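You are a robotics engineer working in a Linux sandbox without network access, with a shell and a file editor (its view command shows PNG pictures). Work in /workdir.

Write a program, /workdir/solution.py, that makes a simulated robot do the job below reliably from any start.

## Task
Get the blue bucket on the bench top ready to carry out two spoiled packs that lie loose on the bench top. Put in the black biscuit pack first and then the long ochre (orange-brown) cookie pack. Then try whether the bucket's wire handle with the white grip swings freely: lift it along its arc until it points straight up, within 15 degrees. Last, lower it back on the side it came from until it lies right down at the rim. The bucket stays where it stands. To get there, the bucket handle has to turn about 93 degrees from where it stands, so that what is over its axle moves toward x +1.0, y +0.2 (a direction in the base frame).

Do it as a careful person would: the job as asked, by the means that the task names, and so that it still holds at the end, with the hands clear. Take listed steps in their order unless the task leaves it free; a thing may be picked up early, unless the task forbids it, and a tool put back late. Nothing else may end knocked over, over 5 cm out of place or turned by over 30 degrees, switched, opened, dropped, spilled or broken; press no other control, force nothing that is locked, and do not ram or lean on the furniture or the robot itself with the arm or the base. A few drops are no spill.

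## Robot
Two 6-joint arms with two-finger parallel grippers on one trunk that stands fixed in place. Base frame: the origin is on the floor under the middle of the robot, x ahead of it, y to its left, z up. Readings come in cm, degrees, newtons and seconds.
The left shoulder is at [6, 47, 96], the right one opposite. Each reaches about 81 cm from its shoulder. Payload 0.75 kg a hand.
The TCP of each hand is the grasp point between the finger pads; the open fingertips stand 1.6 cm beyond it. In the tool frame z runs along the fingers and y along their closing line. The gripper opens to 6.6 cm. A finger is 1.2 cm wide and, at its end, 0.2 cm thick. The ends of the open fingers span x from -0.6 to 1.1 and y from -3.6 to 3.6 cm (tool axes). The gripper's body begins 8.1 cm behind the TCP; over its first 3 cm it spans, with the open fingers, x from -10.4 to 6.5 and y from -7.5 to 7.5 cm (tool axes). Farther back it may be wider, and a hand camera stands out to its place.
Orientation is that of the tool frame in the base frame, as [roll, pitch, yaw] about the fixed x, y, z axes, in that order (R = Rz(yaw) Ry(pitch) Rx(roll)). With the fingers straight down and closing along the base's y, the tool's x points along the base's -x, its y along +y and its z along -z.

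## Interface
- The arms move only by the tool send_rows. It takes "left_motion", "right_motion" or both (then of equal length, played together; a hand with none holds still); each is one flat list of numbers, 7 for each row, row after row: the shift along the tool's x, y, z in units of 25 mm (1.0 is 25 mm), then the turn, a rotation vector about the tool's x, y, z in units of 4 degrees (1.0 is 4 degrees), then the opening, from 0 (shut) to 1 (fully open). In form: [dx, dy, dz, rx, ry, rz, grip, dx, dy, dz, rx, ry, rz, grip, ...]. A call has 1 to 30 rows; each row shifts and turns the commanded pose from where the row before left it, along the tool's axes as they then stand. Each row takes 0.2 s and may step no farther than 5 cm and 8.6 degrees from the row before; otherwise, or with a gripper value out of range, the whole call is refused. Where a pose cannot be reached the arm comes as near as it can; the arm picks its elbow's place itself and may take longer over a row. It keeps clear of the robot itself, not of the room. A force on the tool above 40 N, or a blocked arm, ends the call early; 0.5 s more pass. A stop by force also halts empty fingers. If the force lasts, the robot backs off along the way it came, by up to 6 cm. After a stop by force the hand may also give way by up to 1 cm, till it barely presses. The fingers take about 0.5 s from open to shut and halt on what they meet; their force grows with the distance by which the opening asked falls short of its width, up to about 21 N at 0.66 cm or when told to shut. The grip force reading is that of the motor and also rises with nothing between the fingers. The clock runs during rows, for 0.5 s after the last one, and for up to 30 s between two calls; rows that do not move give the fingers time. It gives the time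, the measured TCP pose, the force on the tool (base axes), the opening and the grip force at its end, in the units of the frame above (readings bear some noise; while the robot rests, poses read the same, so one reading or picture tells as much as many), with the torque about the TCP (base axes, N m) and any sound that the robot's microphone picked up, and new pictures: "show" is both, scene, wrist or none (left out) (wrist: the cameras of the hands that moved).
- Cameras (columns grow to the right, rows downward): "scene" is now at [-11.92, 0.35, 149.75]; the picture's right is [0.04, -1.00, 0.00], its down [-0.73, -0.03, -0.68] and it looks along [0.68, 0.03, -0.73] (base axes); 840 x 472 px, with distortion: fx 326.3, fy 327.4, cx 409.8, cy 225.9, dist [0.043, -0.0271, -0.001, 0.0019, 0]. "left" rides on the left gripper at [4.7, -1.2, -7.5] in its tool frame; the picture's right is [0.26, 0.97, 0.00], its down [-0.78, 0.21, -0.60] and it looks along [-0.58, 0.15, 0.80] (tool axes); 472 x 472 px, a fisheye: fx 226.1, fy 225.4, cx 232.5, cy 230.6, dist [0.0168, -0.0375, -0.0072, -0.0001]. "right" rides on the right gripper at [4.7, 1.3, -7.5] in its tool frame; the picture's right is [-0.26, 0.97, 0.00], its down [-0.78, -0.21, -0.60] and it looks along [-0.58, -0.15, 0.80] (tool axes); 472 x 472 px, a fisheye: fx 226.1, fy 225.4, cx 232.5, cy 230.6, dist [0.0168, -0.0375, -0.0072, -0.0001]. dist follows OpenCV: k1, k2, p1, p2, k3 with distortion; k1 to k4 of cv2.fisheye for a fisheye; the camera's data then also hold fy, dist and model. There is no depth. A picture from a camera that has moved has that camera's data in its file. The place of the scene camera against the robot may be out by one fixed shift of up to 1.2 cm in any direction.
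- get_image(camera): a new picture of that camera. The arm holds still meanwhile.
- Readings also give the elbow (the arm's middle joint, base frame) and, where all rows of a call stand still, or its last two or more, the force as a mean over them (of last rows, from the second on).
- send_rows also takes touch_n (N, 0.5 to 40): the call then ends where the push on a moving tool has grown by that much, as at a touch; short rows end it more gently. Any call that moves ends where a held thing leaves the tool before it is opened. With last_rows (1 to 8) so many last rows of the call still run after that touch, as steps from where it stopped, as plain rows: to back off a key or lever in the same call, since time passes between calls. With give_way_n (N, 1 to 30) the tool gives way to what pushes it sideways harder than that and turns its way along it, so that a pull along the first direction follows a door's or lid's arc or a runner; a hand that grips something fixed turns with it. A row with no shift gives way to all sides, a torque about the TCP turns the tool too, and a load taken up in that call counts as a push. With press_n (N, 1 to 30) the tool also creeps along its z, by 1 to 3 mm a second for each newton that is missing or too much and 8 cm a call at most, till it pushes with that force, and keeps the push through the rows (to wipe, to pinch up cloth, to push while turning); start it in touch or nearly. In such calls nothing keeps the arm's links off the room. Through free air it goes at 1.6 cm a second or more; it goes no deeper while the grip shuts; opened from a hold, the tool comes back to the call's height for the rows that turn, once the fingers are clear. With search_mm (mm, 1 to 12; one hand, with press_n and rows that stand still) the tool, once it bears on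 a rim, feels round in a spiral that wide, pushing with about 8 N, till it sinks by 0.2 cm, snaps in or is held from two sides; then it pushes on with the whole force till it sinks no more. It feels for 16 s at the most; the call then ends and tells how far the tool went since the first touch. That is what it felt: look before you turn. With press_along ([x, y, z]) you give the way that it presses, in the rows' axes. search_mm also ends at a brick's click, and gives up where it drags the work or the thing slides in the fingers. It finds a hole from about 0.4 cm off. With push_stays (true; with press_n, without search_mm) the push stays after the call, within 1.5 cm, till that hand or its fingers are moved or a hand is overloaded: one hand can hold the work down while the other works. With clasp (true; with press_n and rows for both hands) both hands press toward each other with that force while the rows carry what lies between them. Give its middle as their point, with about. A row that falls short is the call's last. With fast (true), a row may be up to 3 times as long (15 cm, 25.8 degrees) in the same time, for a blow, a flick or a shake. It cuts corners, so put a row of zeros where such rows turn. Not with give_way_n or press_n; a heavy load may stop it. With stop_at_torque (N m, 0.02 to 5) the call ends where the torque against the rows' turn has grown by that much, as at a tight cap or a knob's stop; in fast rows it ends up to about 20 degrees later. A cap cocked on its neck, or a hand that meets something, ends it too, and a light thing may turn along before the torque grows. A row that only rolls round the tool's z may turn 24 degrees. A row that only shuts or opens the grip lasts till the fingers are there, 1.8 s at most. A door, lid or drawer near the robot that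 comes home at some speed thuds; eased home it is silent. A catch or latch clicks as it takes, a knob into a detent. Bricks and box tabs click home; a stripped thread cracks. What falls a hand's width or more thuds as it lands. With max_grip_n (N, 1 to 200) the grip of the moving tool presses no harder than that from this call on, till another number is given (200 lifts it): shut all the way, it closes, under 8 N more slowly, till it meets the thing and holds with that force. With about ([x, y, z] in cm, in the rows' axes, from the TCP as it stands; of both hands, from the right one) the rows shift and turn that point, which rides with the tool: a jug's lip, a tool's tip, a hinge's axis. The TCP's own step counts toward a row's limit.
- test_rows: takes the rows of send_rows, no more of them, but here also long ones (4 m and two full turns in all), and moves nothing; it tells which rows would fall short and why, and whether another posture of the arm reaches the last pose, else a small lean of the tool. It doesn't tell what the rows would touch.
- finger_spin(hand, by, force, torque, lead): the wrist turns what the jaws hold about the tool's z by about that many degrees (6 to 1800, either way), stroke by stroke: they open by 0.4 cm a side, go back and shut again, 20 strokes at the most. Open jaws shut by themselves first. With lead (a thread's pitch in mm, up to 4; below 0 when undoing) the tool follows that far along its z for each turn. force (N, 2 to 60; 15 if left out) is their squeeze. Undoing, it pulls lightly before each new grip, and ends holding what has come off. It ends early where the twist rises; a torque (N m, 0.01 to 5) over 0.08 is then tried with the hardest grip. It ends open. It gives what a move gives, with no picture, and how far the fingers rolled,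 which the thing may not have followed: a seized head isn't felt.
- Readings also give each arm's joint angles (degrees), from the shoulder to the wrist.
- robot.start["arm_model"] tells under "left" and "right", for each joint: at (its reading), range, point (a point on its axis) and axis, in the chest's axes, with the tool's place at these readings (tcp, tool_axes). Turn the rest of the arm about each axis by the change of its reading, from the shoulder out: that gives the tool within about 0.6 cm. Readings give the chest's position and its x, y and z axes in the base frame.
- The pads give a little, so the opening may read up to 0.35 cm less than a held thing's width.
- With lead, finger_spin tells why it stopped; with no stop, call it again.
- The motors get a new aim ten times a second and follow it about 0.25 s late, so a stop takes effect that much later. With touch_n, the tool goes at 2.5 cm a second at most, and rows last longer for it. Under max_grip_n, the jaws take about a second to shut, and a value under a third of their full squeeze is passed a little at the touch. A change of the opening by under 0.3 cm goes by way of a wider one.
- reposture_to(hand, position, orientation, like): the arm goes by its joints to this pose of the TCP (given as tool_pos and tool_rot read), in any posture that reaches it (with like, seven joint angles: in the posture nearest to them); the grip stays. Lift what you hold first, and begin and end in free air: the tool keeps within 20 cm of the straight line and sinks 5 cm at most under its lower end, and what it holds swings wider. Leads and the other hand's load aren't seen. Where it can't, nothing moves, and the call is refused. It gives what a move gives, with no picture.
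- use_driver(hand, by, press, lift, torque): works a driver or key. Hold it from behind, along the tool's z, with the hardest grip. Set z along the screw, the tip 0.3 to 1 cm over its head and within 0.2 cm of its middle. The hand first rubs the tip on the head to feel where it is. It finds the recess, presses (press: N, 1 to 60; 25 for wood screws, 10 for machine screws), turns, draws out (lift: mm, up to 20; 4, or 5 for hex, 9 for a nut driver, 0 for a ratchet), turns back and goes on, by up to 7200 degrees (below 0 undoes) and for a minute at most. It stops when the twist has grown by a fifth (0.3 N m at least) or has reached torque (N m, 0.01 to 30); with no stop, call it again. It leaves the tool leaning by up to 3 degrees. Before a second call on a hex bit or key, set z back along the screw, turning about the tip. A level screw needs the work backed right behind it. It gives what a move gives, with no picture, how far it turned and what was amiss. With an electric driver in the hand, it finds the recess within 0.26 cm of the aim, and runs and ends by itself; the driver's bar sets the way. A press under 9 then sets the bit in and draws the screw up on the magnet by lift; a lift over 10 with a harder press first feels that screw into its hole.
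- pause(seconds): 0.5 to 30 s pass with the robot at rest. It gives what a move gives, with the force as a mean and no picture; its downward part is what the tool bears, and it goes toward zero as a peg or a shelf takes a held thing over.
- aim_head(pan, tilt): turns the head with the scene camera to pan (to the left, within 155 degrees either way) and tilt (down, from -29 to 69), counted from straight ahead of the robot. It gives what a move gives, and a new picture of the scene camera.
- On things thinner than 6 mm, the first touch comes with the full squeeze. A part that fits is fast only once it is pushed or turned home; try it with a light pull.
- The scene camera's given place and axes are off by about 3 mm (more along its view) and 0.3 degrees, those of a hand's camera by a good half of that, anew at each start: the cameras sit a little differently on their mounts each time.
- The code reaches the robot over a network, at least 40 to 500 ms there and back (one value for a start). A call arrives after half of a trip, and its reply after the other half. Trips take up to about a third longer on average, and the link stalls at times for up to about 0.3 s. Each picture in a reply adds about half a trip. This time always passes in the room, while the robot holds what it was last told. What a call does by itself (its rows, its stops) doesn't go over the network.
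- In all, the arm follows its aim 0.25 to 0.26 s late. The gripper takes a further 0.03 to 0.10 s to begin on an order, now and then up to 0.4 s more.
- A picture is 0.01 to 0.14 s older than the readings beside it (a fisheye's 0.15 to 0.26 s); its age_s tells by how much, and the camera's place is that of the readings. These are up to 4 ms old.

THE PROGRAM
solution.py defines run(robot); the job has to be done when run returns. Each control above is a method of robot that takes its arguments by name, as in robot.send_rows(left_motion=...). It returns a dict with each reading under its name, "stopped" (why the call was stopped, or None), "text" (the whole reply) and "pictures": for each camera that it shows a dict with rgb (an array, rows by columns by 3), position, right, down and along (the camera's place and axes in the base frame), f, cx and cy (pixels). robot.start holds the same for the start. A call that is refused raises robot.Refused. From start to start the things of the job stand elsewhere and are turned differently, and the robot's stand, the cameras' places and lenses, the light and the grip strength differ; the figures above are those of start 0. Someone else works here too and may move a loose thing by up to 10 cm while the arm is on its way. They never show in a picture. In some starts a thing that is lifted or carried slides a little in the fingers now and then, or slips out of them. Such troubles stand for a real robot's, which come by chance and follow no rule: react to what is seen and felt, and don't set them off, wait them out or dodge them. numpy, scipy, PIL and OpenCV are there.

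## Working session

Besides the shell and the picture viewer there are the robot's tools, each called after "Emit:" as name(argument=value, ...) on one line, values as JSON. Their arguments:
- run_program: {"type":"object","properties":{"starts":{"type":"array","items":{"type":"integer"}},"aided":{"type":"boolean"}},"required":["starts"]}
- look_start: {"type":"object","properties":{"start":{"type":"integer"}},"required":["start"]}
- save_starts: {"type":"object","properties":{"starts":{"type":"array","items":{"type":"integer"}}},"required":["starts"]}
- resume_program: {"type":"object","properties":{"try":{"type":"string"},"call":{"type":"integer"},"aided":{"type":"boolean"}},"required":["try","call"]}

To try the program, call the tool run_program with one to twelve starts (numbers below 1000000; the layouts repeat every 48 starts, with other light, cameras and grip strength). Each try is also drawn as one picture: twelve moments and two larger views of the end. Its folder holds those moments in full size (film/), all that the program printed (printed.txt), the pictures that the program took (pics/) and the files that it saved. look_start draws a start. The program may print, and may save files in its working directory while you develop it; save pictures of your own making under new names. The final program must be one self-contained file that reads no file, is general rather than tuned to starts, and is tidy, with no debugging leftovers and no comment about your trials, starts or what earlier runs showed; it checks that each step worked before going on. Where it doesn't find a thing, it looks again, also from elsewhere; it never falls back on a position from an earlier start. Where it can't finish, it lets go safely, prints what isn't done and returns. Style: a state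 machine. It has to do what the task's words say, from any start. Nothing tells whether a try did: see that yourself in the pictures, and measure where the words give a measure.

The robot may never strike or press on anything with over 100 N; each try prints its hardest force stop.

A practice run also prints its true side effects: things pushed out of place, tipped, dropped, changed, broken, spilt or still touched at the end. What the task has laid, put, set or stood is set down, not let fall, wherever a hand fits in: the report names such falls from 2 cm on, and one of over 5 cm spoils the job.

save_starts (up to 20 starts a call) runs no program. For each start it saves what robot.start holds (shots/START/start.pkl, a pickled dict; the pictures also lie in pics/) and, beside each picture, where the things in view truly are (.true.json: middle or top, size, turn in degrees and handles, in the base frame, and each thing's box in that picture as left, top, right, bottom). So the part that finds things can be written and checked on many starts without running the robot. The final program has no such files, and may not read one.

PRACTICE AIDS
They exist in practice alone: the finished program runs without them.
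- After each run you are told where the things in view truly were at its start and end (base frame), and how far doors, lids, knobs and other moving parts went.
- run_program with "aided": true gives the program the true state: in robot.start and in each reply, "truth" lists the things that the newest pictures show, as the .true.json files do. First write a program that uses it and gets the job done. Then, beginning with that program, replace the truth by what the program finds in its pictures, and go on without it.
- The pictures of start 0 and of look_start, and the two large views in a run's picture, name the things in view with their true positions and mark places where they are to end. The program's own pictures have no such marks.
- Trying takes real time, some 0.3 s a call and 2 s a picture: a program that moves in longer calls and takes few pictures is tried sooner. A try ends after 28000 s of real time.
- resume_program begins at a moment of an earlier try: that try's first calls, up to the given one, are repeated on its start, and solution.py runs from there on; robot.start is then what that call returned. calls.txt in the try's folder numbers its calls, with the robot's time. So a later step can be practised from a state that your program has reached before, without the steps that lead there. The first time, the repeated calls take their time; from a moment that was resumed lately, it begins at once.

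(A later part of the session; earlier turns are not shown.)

View /workdir/dev/z.png

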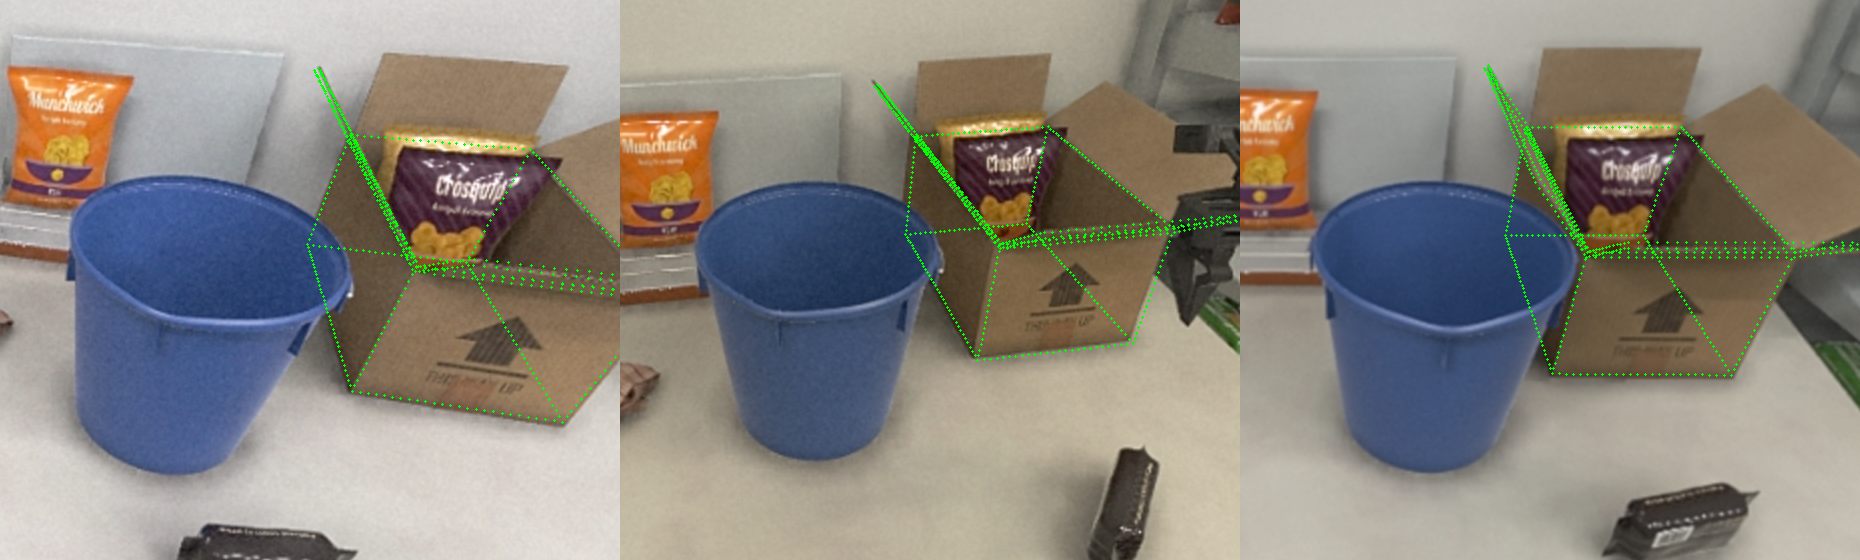

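```bash
cd /workdir; ls . dev dev/src runs; wc -l dev/src/*; cat dev/src/00_head.py dev/src/10_geom.py dev/src/20_things.py
```

```text
.:
__pycache__
dev
pics
runs
shots
solution.py
start0

dev:
aid.py
build.sh
cal.pkl
cam0.py
e1.py
e2.py
e3.py
e4.py
e5.py
e6.py
e7.py
fitb.py
lib0.py
load.py
m0.png
m1.png
m2.png
m3.png
m4.png
m5.png
mont.py
optplace.py
ovl.py
scenecams.pkl
src
src_old
summ.py
t1.py
t10.py
t11.py
t12.py
t13.py
t14.py
t15.py
t16.py
t17.py
t18.py
t2.py
t3.py
t4.py
t5.py
t6.py
t6b.py
t7.py
t8.py
t9.py
t_shape.py
tmp.pkl
tw.py
z.png
zoom.py

dev/src:
00_head.py
10_geom.py
20_things.py
30_see.py
35_survey.py
37_find.py
40_plan.py
45_handle.py
50_arm.py

runs:
003_start0
004_start2
005_start13
006_start11
007_start11
008_start11
009_start24
010_start20
011_start20
012_start20
013_start11
013_start20
013_start5
   14 dev/src/00_head.py
  223 dev/src/10_geom.py
  145 dev/src/20_things.py
  158 dev/src/30_see.py
   94 dev/src/35_survey.py
   94 dev/src/37_find.py
  169 dev/src/40_plan.py
  108 dev/src/45_handle.py
   86 dev/src/50_arm.py
 1091 total
"""Put the black pack and then the ochre pack into the blue bucket, and swing its handle up and back.

Lengths are in cm and angles in degrees, in the robot's base frame unless said otherwise.
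"""
from dataclasses import dataclass, replace

import cv2
import numpy as np
from scipy.ndimage import binary_fill_holes, map_coordinates
from scipy.optimize import least_squares, minimize
from scipy.spatial.transform import Rotation

UP = np.array([0.0, 0.0, 1.0])
BENCH_Z = 85.0


# ---------------------------------------------------------------- geometry

def unit(v):
    v = np.asarray(v, float)
    return v / np.linalg.norm(v, axis=-1, keepdims=True)


def wrap(angle, period=360.0):
    return (angle + period / 2) % period - period / 2


def heading(angle):
    """Level unit vectors with these compass angles."""
    a = np.radians(angle)
    return np.stack([np.cos(a), np.sin(a), np.zeros_like(a)], -1)


def bearing(v):
    return np.degrees(np.arctan2(v[..., 1], v[..., 0]))


def turn(axis, angle):
    """Rotation matrices about a coordinate axis (0, 1 or 2)."""
    a = np.radians(np.asarray(angle, float))
    i, j = (axis + 1) % 3, (axis + 2) % 3
    m = np.zeros(a.shape + (3, 3))
    m[..., axis, axis] = 1
    m[..., i, i] = m[..., j, j] = np.cos(a)
    m[..., j, i] = np.sin(a)
    m[..., i, j] = -np.sin(a)
    return m


def from_rotvec(v):
    return Rotation.from_rotvec(v, degrees=True).as_matrix()


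def to_rotvec(m):
    return Rotation.from_matrix(m).as_rotvec(degrees=True)


def inverse(m):
    return np.swapaxes(m, -1, -2)


def apply(m, v):
    return (m @ np.asarray(v, float)[..., None])[..., 0]


def carried(points, origin, axes):
    """Points of a body, for each of its poses."""
    return points @ inverse(axes) + origin[..., None, :]


def between(a, b, count):
    """Evenly spaced vectors from a to b."""
    share = np.linspace(0, 1, count)[:, None]
    return a[..., None, :] * (1 - share) + b[..., None, :] * share


def box_edges(low, high, step=2.0):
    """Points along the edges of a box."""
    ticks = [np.linspace(a, b, int(np.ceil((b - a) / step)) + 1) for a, b in zip(low, high)]
    grid = np.stack(np.meshgrid(*ticks), -1).reshape(-1, 3)
    return grid[(np.isclose(grid, low) | np.isclose(grid, high)).sum(1) >= 2]


def box_distance(p, low, high):
    """Signed distance of points from a box."""
    d = [np.maximum(a - p[..., i], p[..., i] - b) for i, (a, b) in enumerate(zip(low, high))]
    deepest = np.maximum(np.maximum(d[0], d[1]), d[2])
    return np.where(deepest < 0, deepest, np.sqrt(sum(np.maximum(c, 0) ** 2 for c in d)))


# ---------------------------------------------------------------- the arms' kinematics and shape

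SHOULDER = {"left": np.array([6.0, 47.0, 96.0]), "right": np.array([6.0, -47.0, 96.0])}
UPPER_ARM = np.array([5.955, 0.0, 30.0])
FOREARM, HAND_LENGTH, FULL_OPENING = 30.0, 20.0, 6.6
# Waist, shoulder, elbow, forearm roll, wrist pitch, wrist roll: kept off the stops and the singular postures.
JOINT_LOW = np.array([-150.0, -70.0, 22.0, -168.0, 12.0, -168.0])
JOINT_HIGH = np.array([150.0, 66.0, 160.0, 168.0, 121.0, 168.0])
HOME = np.array([0.0, -19.2, 90.7, 0.0, 108.5, 0.0])

FOREARM_SHAPE = box_edges((-1.7, -1.7, 2), (1.7, 1.7, 20))
WRIST_MOTOR_SHAPE = np.vstack([box_edges((-1.9, -2.5, -5), (1.9, 2.5, 1.3)),
                               box_edges((-1.9, -2.5, -10), (1.9, 4.0, -5))])
WRIST_SHAPE = box_edges((-2.2, -2.8, -1.2), (2.0, 2.8, 7))
PALM_SHAPE = np.vstack([box_edges((-2.2, -7.3, -10.2), (2.6, 7.3, -7.2), 2.5),
                        box_edges((-10.4, -2.2, -13), (-6, 2.2, -8.6), 2.3),
                        box_edges((3.7, -2.3, -9.3), (6.3, 2.3, -7.2), 2.7),
                        box_edges((-2.2, -2.2, -14), (2.6, 2.2, -11), 3)])
# One finger, with y counted from its tip's inner face.
FINGER_SHAPE = np.array([(x, y, z) for z, xs, ys in ((1.6, (-0.6, 1.1), (0.1,)),
                                                    (0.0, (-0.9, 1.4), (0.1, 0.9)),
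                                                    (-2.0, (-1.5, 2.1), (0.3, 1.9)),
                                                    (-4.0, (-2.1, 2.9), (0.5, 2.8)),
                                                    (-6.0, (-2.3, 3.2), (0.7, 3.1))) for x in xs for y in ys])


def link_poses(side, q):
    """Origin and axes of the forearm, the wrist motor, the wrist and the tool, for joint angles q."""
    q = np.asarray(q, float)
    waist = turn(2, q[..., 0])
    elbow = SHOULDER[side] + waist @ turn(1, q[..., 1]) @ UPPER_ARM
    forearm = waist @ turn(1, q[..., 1] + q[..., 2])
    wrist = elbow + FOREARM * forearm[..., 2]
    rolled = forearm @ turn(2, q[..., 3])
    pitched = rolled @ turn(1, q[..., 4])
    tool = pitched @ turn(2, q[..., 5])
    return (elbow, forearm), (wrist, rolled), (wrist, pitched), (wrist + HAND_LENGTH * tool[..., 2], tool)


def tool_pose(side, q):
    return link_poses(side, q)[-1]


def joints_for(side, pos, axes):
    """Joint angles for tool poses, elbow up; NaN where the wrist is out of reach."""
    v = pos - HAND_LENGTH * axes[..., 2] - SHOULDER[side]
    d, upper = np.linalg.norm(v, axis=-1), np.linalg.norm(UPPER_ARM)
    offset = np.degrees(np.arctan2(UPPER_ARM[0], UPPER_ARM[2]))
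    with np.errstate(invalid="ignore"):
        at_shoulder = np.degrees(np.arccos((upper ** 2 + d ** 2 - FOREARM ** 2) / (2 * upper * d)))
        at_wrist = np.degrees(np.arccos((FOREARM ** 2 + d ** 2 - upper ** 2) / (2 * FOREARM * d)))
    waist = bearing(v)
    shoulder = np.degrees(np.arccos(v[..., 2] / d)) - at_shoulder - offset
    elbow = at_shoulder + at_wrist + offset
    m = inverse(turn(2, waist) @ turn(1, shoulder + elbow)) @ axes
    roll = np.degrees(np.arctan2(m[..., 1, 2], m[..., 0, 2]))
    pitch = np.degrees(np.arccos(np.clip(m[..., 2, 2], -1, 1)))
    twist = np.degrees(np.arctan2(m[..., 2, 1], -m[..., 2, 0]))
    return np.stack([waist, shoulder, elbow, roll, pitch, twist], -1)


def joint_errors(side, q, errors):
    """How far the joints truly stand from their readings: six offsets, and the sag of the shoulder and the elbow."""
    (elbow, _), _, _, (pos, axes) = link_poses(side, q)
    palm, out = pos - 10 * axes[..., 2], heading(q[..., 0])
    sag = np.zeros(np.shape(q))
    sag[..., 1] = errors[6] * ((palm - SHOULDER[side]) * out).sum(-1) / 60
    sag[..., 2] = errors[7] * ((palm - elbow) * out).sum(-1) / 40
    return errors[:6] + sag


def joint_slack(q):
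    """How far postures are inside the joint limits (negative outside of them)."""
    return np.nan_to_num(np.minimum(q - JOINT_LOW, JOINT_HIGH - q).min(-1), nan=-99.0)


def followable(q):
    """Whether the arm can pass through each series of postures (the last axis but one) without a jump."""
    return (joint_slack(q).min(-1) >= 0) & (np.nan_to_num(np.abs(np.diff(q, axis=-2))).max((-1, -2)) < 60)


def finger_points(opening):
    finger = FINGER_SHAPE + [0, opening / 2, 0]
    return np.vstack([finger, finger * [1, -1, 1]])


def arm_points(side, q):
    """Points on the outline of the arm from the elbow to the palm."""
    shapes = FOREARM_SHAPE, WRIST_MOTOR_SHAPE, WRIST_SHAPE, PALM_SHAPE
    return np.concatenate([carried(s, *pose) for s, pose in zip(shapes, link_poses(side, q))], -2)


# ---------------------------------------------------------------- cameras

def camera_axes(cam):
    return np.array([cam["right"], cam["down"], cam["along"]])


def placed(cam, position, rotation):
    """The camera at another place, and turned."""
    return dict(cam, position=position, **{key: rotation @ cam[key] for key in ("right", "down", "along")})


def project(cam, points):
    """The pixels of points."""
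    p = (np.asarray(points, float) - cam["position"]) @ camera_axes(cam).T
    x, y, z, k = p[..., 0], p[..., 1], p[..., 2], cam["dist"]
    if cam["model"] == "fisheye":
        r = np.hypot(x, y) + 1e-9
        t = np.arctan2(r, z)
        t2 = np.minimum(t, 1.2) ** 2
        s = t * (1 + t2 * (k[0] + t2 * (k[1] + t2 * (k[2] + t2 * k[3])))) / r
        u, v = x * s, y * s
    else:
        x, y = x / np.maximum(z, 1.0), y / np.maximum(z, 1.0)
        r2 = np.minimum(x * x + y * y, 2.5)
        s = 1 + r2 * (k[0] + r2 * (k[1] + r2 * k[4]))
        u = x * s + 2 * k[2] * x * y + k[3] * (r2 + 2 * x * x)
        v = y * s + 2 * k[3] * x * y + k[2] * (r2 + 2 * y * y)
    return np.stack([cam["f"] * u + cam["cx"], cam["fy"] * v + cam["cy"]], -1)


def sight_lines(cam, pixels):
    """Unit directions along which these pixels look."""
    pixels = np.asarray(pixels, float)
    u, v, k = (pixels[..., 0] - cam["cx"]) / cam["f"], (pixels[..., 1] - cam["cy"]) / cam["fy"], cam["dist"]
    if cam["model"] == "fisheye":
        t = r = np.hypot(u, v) + 1e-9
        for _ in range(8):
            t2 = np.minimum(t, 1.2) ** 2
            t = r / (1 + t2 * (k[0] + t2 * (k[1] + t2 * (k[2] + t2 * k[3]))))
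        d = np.stack([u / r * np.sin(t), v / r * np.sin(t), np.cos(t)], -1)
    else:
        x, y = u, v
        for _ in range(8):
            r2 = np.minimum(x * x + y * y, 2.5)
            s = 1 + r2 * (k[0] + r2 * (k[1] + r2 * k[4]))
            x, y = ((u - 2 * k[2] * x * y - k[3] * (r2 + 2 * x * x)) / s,
                    (v - 2 * k[3] * x * y - k[2] * (r2 + 2 * y * y)) / s)
        d = unit(np.stack([x, y, np.ones_like(x)], -1))
    return d @ camera_axes(cam)


def on_level(cam, pixels, z):
    """Where the sight lines of pixels meet the level plane at height z."""
    d = sight_lines(cam, pixels)
    return cam["position"] + d * ((z - cam["position"][2]) / np.minimum(d[..., 2:], -1e-3))


# ---------------------------------------------------------------- the things on the bench

@dataclass(frozen=True, eq=False)
class Box:
    centre: np.ndarray
    axes: np.ndarray
    size: np.ndarray

    @classmethod
    def between(cls, low, high):
        return cls((np.array(low) + high) / 2, np.eye(3), np.array(high, float) - low)

    def distance(self, p):
        return box_distance((p - self.centre) @ self.axes, -self.size / 2, self.size / 2)


# What stands at the back of the bench and beside it, from the middle of the carton's front foot.
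FIXTURES = (Box.between((0, -12.2, 0), (36, 12.2, 20)),                                          # carton
            Box(np.array([-4.7, 0, 23.4]), turn(1, 38.0), np.array([11.8, 24.4, 0.6])),          # its front flap
            Box(np.array([18, 16.1, 24.7]), turn(0, 51.0), np.array([36, 12.3, 0.6])),           # its left flap
            Box.between((-12, -90, -40), (50, -24, 70)),                                         # shelf
            Box.between((13, 22, 0), (45, 82, 32)),                                              # rack and bottle
            Box.between((-5.5, 57, 0), (13, 93, 4.5)),                                           # cloth and tray
            Box.between((2, 81, 0), (40, 135, 23)))                                              # till
BENCH_FRONT, BENCH_RIGHT = -36.7, -26.0

FLOOR_Z, AXLE_Z, RIM_Z = BENCH_Z + 0.6, BENCH_Z + 24.5, BENCH_Z + 26.5
FOOT_RADIUS, WALL_SLOPE, RIM_RADIUS, WIRE_RADIUS = 10.3, 0.11, 13.9, 14.6
REST_LIFT, GRIP_SPAN = -3.0, 17.0


@dataclass(frozen=True, eq=False)
class Bucket:
    """Its foot's middle, and the bearing of the side on which the handle rests."""
    foot: np.ndarray
    yaw: float

    @property
    def axle(self):
        return self.foot + (AXLE_Z - BENCH_Z) * UP

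    def handle_axes(self, lift):
        """Towards the grip, along the axle and the way the grip moves, with the handle lifted from level."""
        return turn(2, self.yaw) @ turn(1, -np.asarray(lift, float))

    def wire(self, along, lift):
        """The point of the wire that lies this many degrees from the middle of the grip."""
        return self.axle + apply(self.handle_axes(lift), WIRE_RADIUS * heading(along))

    def polar(self, p):
        return np.hypot(p[..., 0] - self.foot[0], p[..., 1] - self.foot[1]), p[..., 2]

    def outside(self, p):
        """Distance from the bucket taken as a solid, without the handle."""
        r, z = self.polar(p)
        over = z - RIM_Z
        wall = r - FOOT_RADIUS - WALL_SLOPE * (np.minimum(z, RIM_Z) - BENCH_Z)
        body = np.hypot(np.maximum(wall, 0), np.maximum(over, 0)) + np.minimum(np.maximum(wall, over), 0)
        return np.minimum(body, np.hypot(r - RIM_RADIUS + 0.5, over + 0.55) - 0.55)

    def inside(self, p):
        """Distance from the wall and the rim for what is in the bucket or over it."""
        r, z = self.polar(p)
        over = z - RIM_Z
        wall = FOOT_RADIUS - 0.35 + WALL_SLOPE * (np.minimum(z, RIM_Z) - BENCH_Z) - r
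        return np.hypot(np.maximum(wall, 0), np.maximum(over, 0)) + np.minimum(np.maximum(wall, over), 0)


@dataclass(frozen=True)
class Kind:
    name: str
    length: float
    thickness: float
    width: float


BLACK = Kind("black biscuit pack", 15.6, 4.0, 7.6)
OCHRE = Kind("ochre cookie pack", 17.0, 4.5, 6.7)


@dataclass(frozen=True, eq=False)
class Pack:
    """Its axes run along its length, its thickness and its width."""
    kind: Kind
    centre: np.ndarray
    axes: np.ndarray

    @classmethod
    def resting(cls, kind, x, y, yaw, flat=False):
        """On the bench, on its narrow side or flat."""
        height = kind.thickness if flat else kind.width
        return cls(kind, np.array([x, y, BENCH_Z + height / 2]), turn(2, yaw) @ turn(0, 90.0 * flat))

    @property
    def flat(self):
        return abs(self.axes[2, 1]) > 0.7

    @property
    def yaw(self):
        return bearing(self.axes[:, 0])

    @property
    def box(self):
        return Box(self.centre, self.axes, np.array([self.kind.length, self.kind.thickness, self.kind.width]))

    def outline(self):
        """Points on the wrapper: a rounded body and a crimped fin at each end."""
        k = self.kind
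        ring = heading(np.arange(22.5, 360, 45))[:, [2, 0, 1]] * [0, k.thickness / 1.9, k.width / 1.9]
        body = [ring + [x, 0, 0] for x in np.linspace(-1, 1, 5) * (k.length / 2 - 1.6)]
        fins = [[(x * k.length / 2, 0, z * k.width / 2.3) for x in (-1, 1) for z in (-1, 0, 1)]]
        return self.centre + np.vstack(body + fins) @ self.axes.T

    def seen_from(self, origin, axes):
        return Pack(self.kind, (self.centre - origin) @ axes, axes.T @ self.axes)

    def moved_to(self, origin, axes):
        return Pack(self.kind, origin + axes @ self.centre, axes @ self.axes)


@dataclass(frozen=True, eq=False)
class World:
    """What the arms have to keep off."""
    bucket: Bucket
    carton: np.ndarray
    packs: tuple = ()

    def without(self, kind):
        return replace(self, packs=tuple(p for p in self.packs if p.kind is not kind))

    def around(self, p):
        """Distance from all but the bench top and the bucket, less a margin for where the fixtures stand."""
        d = [box.distance(p - self.carton) - 1.0 for box in FIXTURES] + [k.box.distance(p) for k in self.packs]
        return np.min(d, 0)

    def clearance(self, p):
        r, z = self.bucket.polar(p)
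        handle = np.hypot(r - WIRE_RADIUS, z - AXLE_Z + 0.5) - 1.0
        return np.min([self.around(p), self.bucket.outside(p), handle], 0)

    def on_bench(self, p):
        """How far points lie within the front and the right edge of the bench top."""
        return np.minimum(p[..., 0] - self.carton[0] - BENCH_FRONT, p[..., 1] - self.carton[1] - BENCH_RIGHT)
```

```bash
cd /workdir; cat dev/src/30_see.py dev/src/35_survey.py
```

```text
# ---------------------------------------------------------------- pictures

def disc(radius):
    return cv2.getStructuringElement(cv2.MORPH_ELLIPSE, (2 * radius + 1, 2 * radius + 1))


def sample(image, pixels):
    coordinates = [pixels[..., 1], pixels[..., 0]]
    if image.ndim == 2:
        return map_coordinates(image, coordinates, order=1, mode="nearest")
    return np.stack([map_coordinates(image[..., k], coordinates, order=1, mode="nearest") for k in range(3)], -1)


def fingers_in_picture(cam, opening):
    """The pixels of a hand's camera, given in the tool frame, that show the gripper or lie outside the lens."""
    rows, columns = np.indices(cam["rgb"].shape[:2])
    hidden = (np.hypot(rows - cam["cy"], columns - cam["cx"]) > 0.98 * cam["f"]).astype(np.uint8)
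    finger = finger_points(opening)[:len(FINGER_SHAPE)]
    edges = between(finger[:, None], finger[None], 7).reshape(-1, 3)
    for part in (edges, edges * [1, -1, 1]):
        for depth in np.arange(-6.0, 1.0):
            piece = part[(part[:, 2] >= depth - 0.1) & (part[:, 2] <= depth + 1.7)]
            cv2.fillConvexPoly(hidden, cv2.convexHull(project(cam, piece).astype(np.int32)), 1)
    hidden[sight_lines(cam, np.dstack([columns, rows]))[..., 2] < 0.08] = 1
    return cv2.dilate(hidden, disc(5)) > 0


@dataclass(frozen=True, eq=False)
class View:
    """A picture with its colours scaled so that the bench is white (1), and the pixels that show no scene.

    A hand's view also has the arm's posture as it was read, and its camera is given in the tool frame.
    """
    name: str
    cam: dict
    colour: np.ndarray
    hidden: np.ndarray
    posture: np.ndarray = None

    @classmethod
    def of(cls, name, cam, hidden, posture=None):
        rgb = cv2.GaussianBlur(cam["rgb"].astype(np.float32), (0, 0), 0.8)
        level = rgb.mean(-1)
        pale = (np.ptp(rgb, axis=-1) < 0.3 * level) & (level > 70) & (rgb.max(-1) < 245) & ~hidden
        white = 170.0
        if pale.sum() > 3000:
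            white = np.median(rgb[pale] / level[pale][:, None], 0) * np.percentile(level[pale], 70)
        return cls(name, cam, rgb / np.float32(white), hidden, posture)

    @classmethod
    def of_scene(cls, cam):
        hidden = np.ones(cam["rgb"].shape[:2], bool)
        hidden[2:-2, 2:-2] = False
        return cls.of("scene", cam, hidden)

    @classmethod
    def of_hand(cls, side, cam, posture, opening):
        pos, axes = tool_pose(side, posture)
        cam = placed(cam, (cam["position"] - pos) @ axes, axes.T)
        return cls.of(side, cam, fingers_in_picture(cam, opening), posture)

    def shows(self, pixels):
        return sample(self.hidden.astype(np.float32), pixels) == 0


def silhouette(cam, points):
    """The pixels whose sight lines meet the convex hull of the points, about."""
    local = (points - cam["position"]) @ camera_axes(cam).T
    depth = np.maximum(local[:, 2:], 0.2 * np.linalg.norm(local, axis=1, keepdims=True))
    hull = cv2.convexHull((local[:, :2] / depth).astype(np.float32))[:, 0]
    corners = unit(np.column_stack([hull, np.ones(len(hull))]))
    rays = between(corners, np.roll(corners, -1, 0), 12).reshape(-1, 3) @ camera_axes(cam)
    mask = np.zeros(cam["rgb"].shape[:2], np.uint8)
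    return cv2.fillPoly(mask, [np.round(project(cam, cam["position"] + 50 * rays)).astype(np.int32)], 1)


def blobs_within(mask, region, least=25):
    """The blobs of a mask that lie mostly in a region."""
    count, labels = cv2.connectedComponents(mask.astype(np.uint8))
    size, within = (np.bincount(labels.ravel(), w, count) for w in (None, (region > 0).ravel()))
    return (mask > 0) & ((size >= least) & (within > 0.6 * size))[labels]


def blue_mask(view):
    red, green, blue = np.moveaxis(view.colour, -1, 0)
    mask = (blue - red > 0.11 * (blue + red + 0.15)) & (blue > 1.1 * green) & ~view.hidden
    return cv2.morphologyEx(mask.astype(np.uint8), cv2.MORPH_OPEN, disc(1))


def tones(view):
    """For each pixel its lightness, how warm its colour is, and how far that lies from red towards yellow."""
    red, green, blue = np.moveaxis(view.colour, -1, 0)
    return view.colour.mean(-1), (red - blue) / (red + blue + 0.1), (green - blue) / (np.abs(red - blue) + 0.02)


def edge_rays(view, mask):
    """Sight lines along the outer edge of the blobs of a mask, where nothing hides that edge."""
    if mask.sum() < 500:
        return np.zeros((0, 3))
    mask = cv2.morphologyEx(mask.astype(np.uint8), cv2.MORPH_CLOSE, disc(4))
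    contours = [c[:, 0] for c in cv2.findContours(mask, cv2.RETR_EXTERNAL, cv2.CHAIN_APPROX_NONE)[0]]
    pixels = np.vstack(contours)[::3].astype(float)
    outward = np.vstack([np.roll(c, -3, 0) - np.roll(c, 3, 0) for c in contours])[::3, ::-1] * [-1, 1]
    outward = outward / (np.linalg.norm(outward, axis=1, keepdims=True) + 1e-9)
    across = sample(view.colour, pixels[:, None] + outward[:, None] * np.arange(-3, 3.1, 0.5)[:, None])
    inner, outer = across[:, :1], across[:, -1:]
    share = ((across - outer) * (inner - outer)).sum(-1) / (((inner - outer) ** 2).sum(-1) + 1e-6)
    edge = pixels + outward * np.clip(0.5 * np.clip(share, 0, 1).sum(1) - 3.1, -2, 2)[:, None]
    return sight_lines(view.cam, edge[view.shows(pixels + 3 * outward)])


def beyond(rays, points):
    """By what angle (radians) sight lines pass outside the convex hull of points, all seen from the origin."""
    middle = unit(points.mean(0))
    first = unit(np.cross(middle, np.eye(3)[np.abs(middle).argmin()]))
    flat = points @ np.array([first, np.cross(middle, first)]).T / np.maximum(points @ middle, 0.5)[:, None]
    corners = points[cv2.convexHull(flat.astype(np.float32), returnPoints=False)[:, 0]]
    return (rays @ unit(np.cross(np.roll(corners, -1, 0), corners)).T).max(1)


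def bucket_parts(yaw):
    """Points on the bucket's tapered body, and on its rim with the spout, from the middle of its foot."""
    around = np.arange(0, 360, 4.0)
    out = heading(yaw + around)
    rim = (13.29 + np.exp(-((around - 180) / 15.3) ** 2))[:, None] * out + 25.9 * UP
    bead = 0.66 * heading(np.array([-90, -45, 0, 30, 60, 90, 120]))
    return np.vstack([10.19 * out, 13.28 * out + 25.5 * UP]), np.vstack([rim + r * out + z * UP for r, z, _ in bead])


def in_sight(view, cam, bucket, points):
    """Whether points outside the bucket are in the picture and not behind the bucket."""
    back = unit(cam["position"] - points)[..., None, :] * np.arange(1.5, 32, 1.5)[:, None]
    return (bucket.outside(points[..., None, :] + back).min(-1) > 0.15) & view.shows(project(cam, points))


def handle_contrast(view, cam, bucket, lift):
    """How clearly (0 to 1) points along the handle stand out from both its sides, and which of them are in sight.

    The bucket's yaw or the lift may be an array of guesses.
    """
    along = np.arange(-88, 89, 4.0)
    on_grip = np.abs(along) < GRIP_SPAN
    shape = WIRE_RADIUS * heading(along)
    shape[on_grip, 0] = WIRE_RADIUS
    axes = bucket.handle_axes(lift)
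    points = carried(shape, bucket.axle, axes)
    tangents = heading(90 + along * ~on_grip) @ inverse(axes)
    middle = project(cam, points)
    across = project(cam, points + 0.2 * unit(np.cross(tangents, points - cam["position"]))) / 0.2 - middle / 0.2
    reach = np.where(on_grip, 1.2, 0.3)[:, None] + 1.5 / np.linalg.norm(across, axis=-1, keepdims=True)
    best = 0.0
    for shift in (-0.17, 0.0, 0.17):
        left, centre, right = (sample(view.colour, middle + across * (shift + k * reach)) for k in (-1, 0, 1))
        ridge = np.maximum(centre - np.maximum(left, right), np.minimum(left, right) - centre)
        best = np.maximum(best, ridge.max(-1))
    return np.clip(best / 0.2, 0, 1), in_sight(view, cam, bucket, points)


# ---------------------------------------------------------------- the bucket as the yardstick

class Survey:
    """A Kalman filter over the bucket's place and the errors of the cameras and joints.

    Each picture of the bucket's outline tells where its camera truly is. The bucket's turn is voted on apart.
    """
    FOOT, SCENE = slice(0, 2), slice(2, 8)
    JOINTS = {"left": slice(8, 16), "right": slice(22, 30)}
    MOUNT = {"left": slice(16, 22), "right": slice(30, 36)}
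    ARM_SPREAD = [1.6, 1.4, 1.6, 4.0, 2.0, 2.5, 0.5, 0.6] + [0.15, 0.15, 0.2, 0.12, 0.12, 0.12]
    VIEW_SPREAD = np.repeat([0.07, 0.15], 3)
    YAWS = np.arange(0.0, 360.0)

    def __init__(self):
        self.state = np.zeros(36)
        self.cov = np.diag(np.array([1, 1] + [0.7] * 3 + [0.25] * 3 + 2 * self.ARM_SPREAD) ** 2)
        self.votes = np.zeros(360)

    @property
    def bucket(self):
        return Bucket(np.append(self.state[self.FOOT], BENCH_Z), self.YAWS[self.votes.argmax()])

    def pose(self, view, state):
        """Where a view's camera truly is, and the rotation that takes its given axes into the base frame."""
        if view.name == "scene":
            error = state[self.SCENE]
            return view.cam["position"] + error[:3], from_rotvec(error[3:])
        error, q = state[self.MOUNT[view.name]], view.posture
        pos, axes = tool_pose(view.name, q + joint_errors(view.name, q, state[self.JOINTS[view.name]]))
        return pos + axes @ (view.cam["position"] + error[:3]), axes @ from_rotvec(error[3:])

    def camera(self, view):
        return placed(view.cam, *self.pose(view, self.state))

    def restart(self, view):
        """Forget the bucket's place, and start from the largest blue blob over the bench in a scene view."""
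        _, _, stats, middles = cv2.connectedComponentsWithStats(cv2.morphologyEx(blue_mask(view), cv2.MORPH_CLOSE, disc(2)))
        places = on_level(self.camera(view), middles[1:], BENCH_Z + 16)
        areas = stats[1:, cv2.CC_STAT_AREA] * (np.abs(places[:, 1]) < 50)
        if areas.max(initial=0) < 2000:
            return False
        self.state[self.FOOT] = places[areas.argmax(), :2]
        self.cov[self.FOOT, :] = self.cov[:, self.FOOT] = 0
        self.cov[self.FOOT, self.FOOT] = 16 * np.eye(2)
        self.votes[:] = 0
        return self.add(view)

    def add(self, view):
        """Take in a picture of the bucket; false if it doesn't show the bucket where that is thought to be."""
        rotation = self.pose(view, self.state)[1]

        def seen_from(state):
            p, r = self.pose(view, state)
            return np.concatenate([p - np.append(state[self.FOOT], BENCH_Z), to_rotvec(r @ rotation.T)])

        def camera(z):
            return placed(view.cam, bucket.foot + z[:3], from_rotvec(z[3:]) @ rotation)

        def misses(z, parts):
            turned = rays @ (from_rotvec(z[3:]) @ rotation).T
            return np.minimum(*(beyond(turned, part - z[:3]) for part in parts)) * view.cam["f"]

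        def residuals(w, parts, scale):
            r = misses(expected + root @ w, parts) / scale
            return np.concatenate([0.35 * np.sign(r) * np.sqrt(np.log1p(r * r)), w])

        z = expected = seen_from(self.state)
        slope = np.array([seen_from(self.state + 0.01 * step) - expected for step in np.eye(36)]).T / 0.01
        spread = slope @ self.cov @ slope.T + np.diag(self.VIEW_SPREAD ** 2)
        root, w, blue, bucket = np.linalg.cholesky(spread), np.zeros(6), blue_mask(view), self.bucket
        parts = bucket_parts(bucket.yaw)
        for scale, margin in ((10.0, 25), (3.0, 8), (1.2, 6), (0.7, 6)):
            region = cv2.dilate(silhouette(camera(z), bucket.foot + np.vstack(parts)), disc(margin))
            rays = edge_rays(view, blobs_within(blue, region))
            if len(rays) < 70:
                return False
            fit = least_squares(residuals, w, args=(parts, scale), max_nfev=20)
            w, z = fit.x, expected + root @ fit.x
            if scale == 1.2:
                spout = [np.log1p(misses(z, bucket_parts(yaw)) ** 2).sum() for yaw in self.YAWS[::4]]
                contrast, shown = handle_contrast(view, camera(z), replace(bucket, yaw=self.YAWS), REST_LIFT)
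                votes = ((contrast - 0.35) * shown).sum(-1) - 0.2 * np.interp(self.YAWS, self.YAWS[::4], spout, period=360)
                parts = bucket_parts(self.YAWS[(self.votes + votes).argmax()])
        self.last = np.abs(misses(z, parts)), w
        if (np.abs(misses(z, parts)) < 1.0).mean() < 0.55 or w @ w > 30:
            return False
        gain = self.cov @ slope.T @ np.linalg.inv(spread)
        self.state = self.state + gain @ (z - expected)
        self.cov = self.cov - gain @ (spread - root @ np.linalg.inv(fit.jac.T @ fit.jac) @ root.T) @ gain.T
        self.votes += votes
        return True
```

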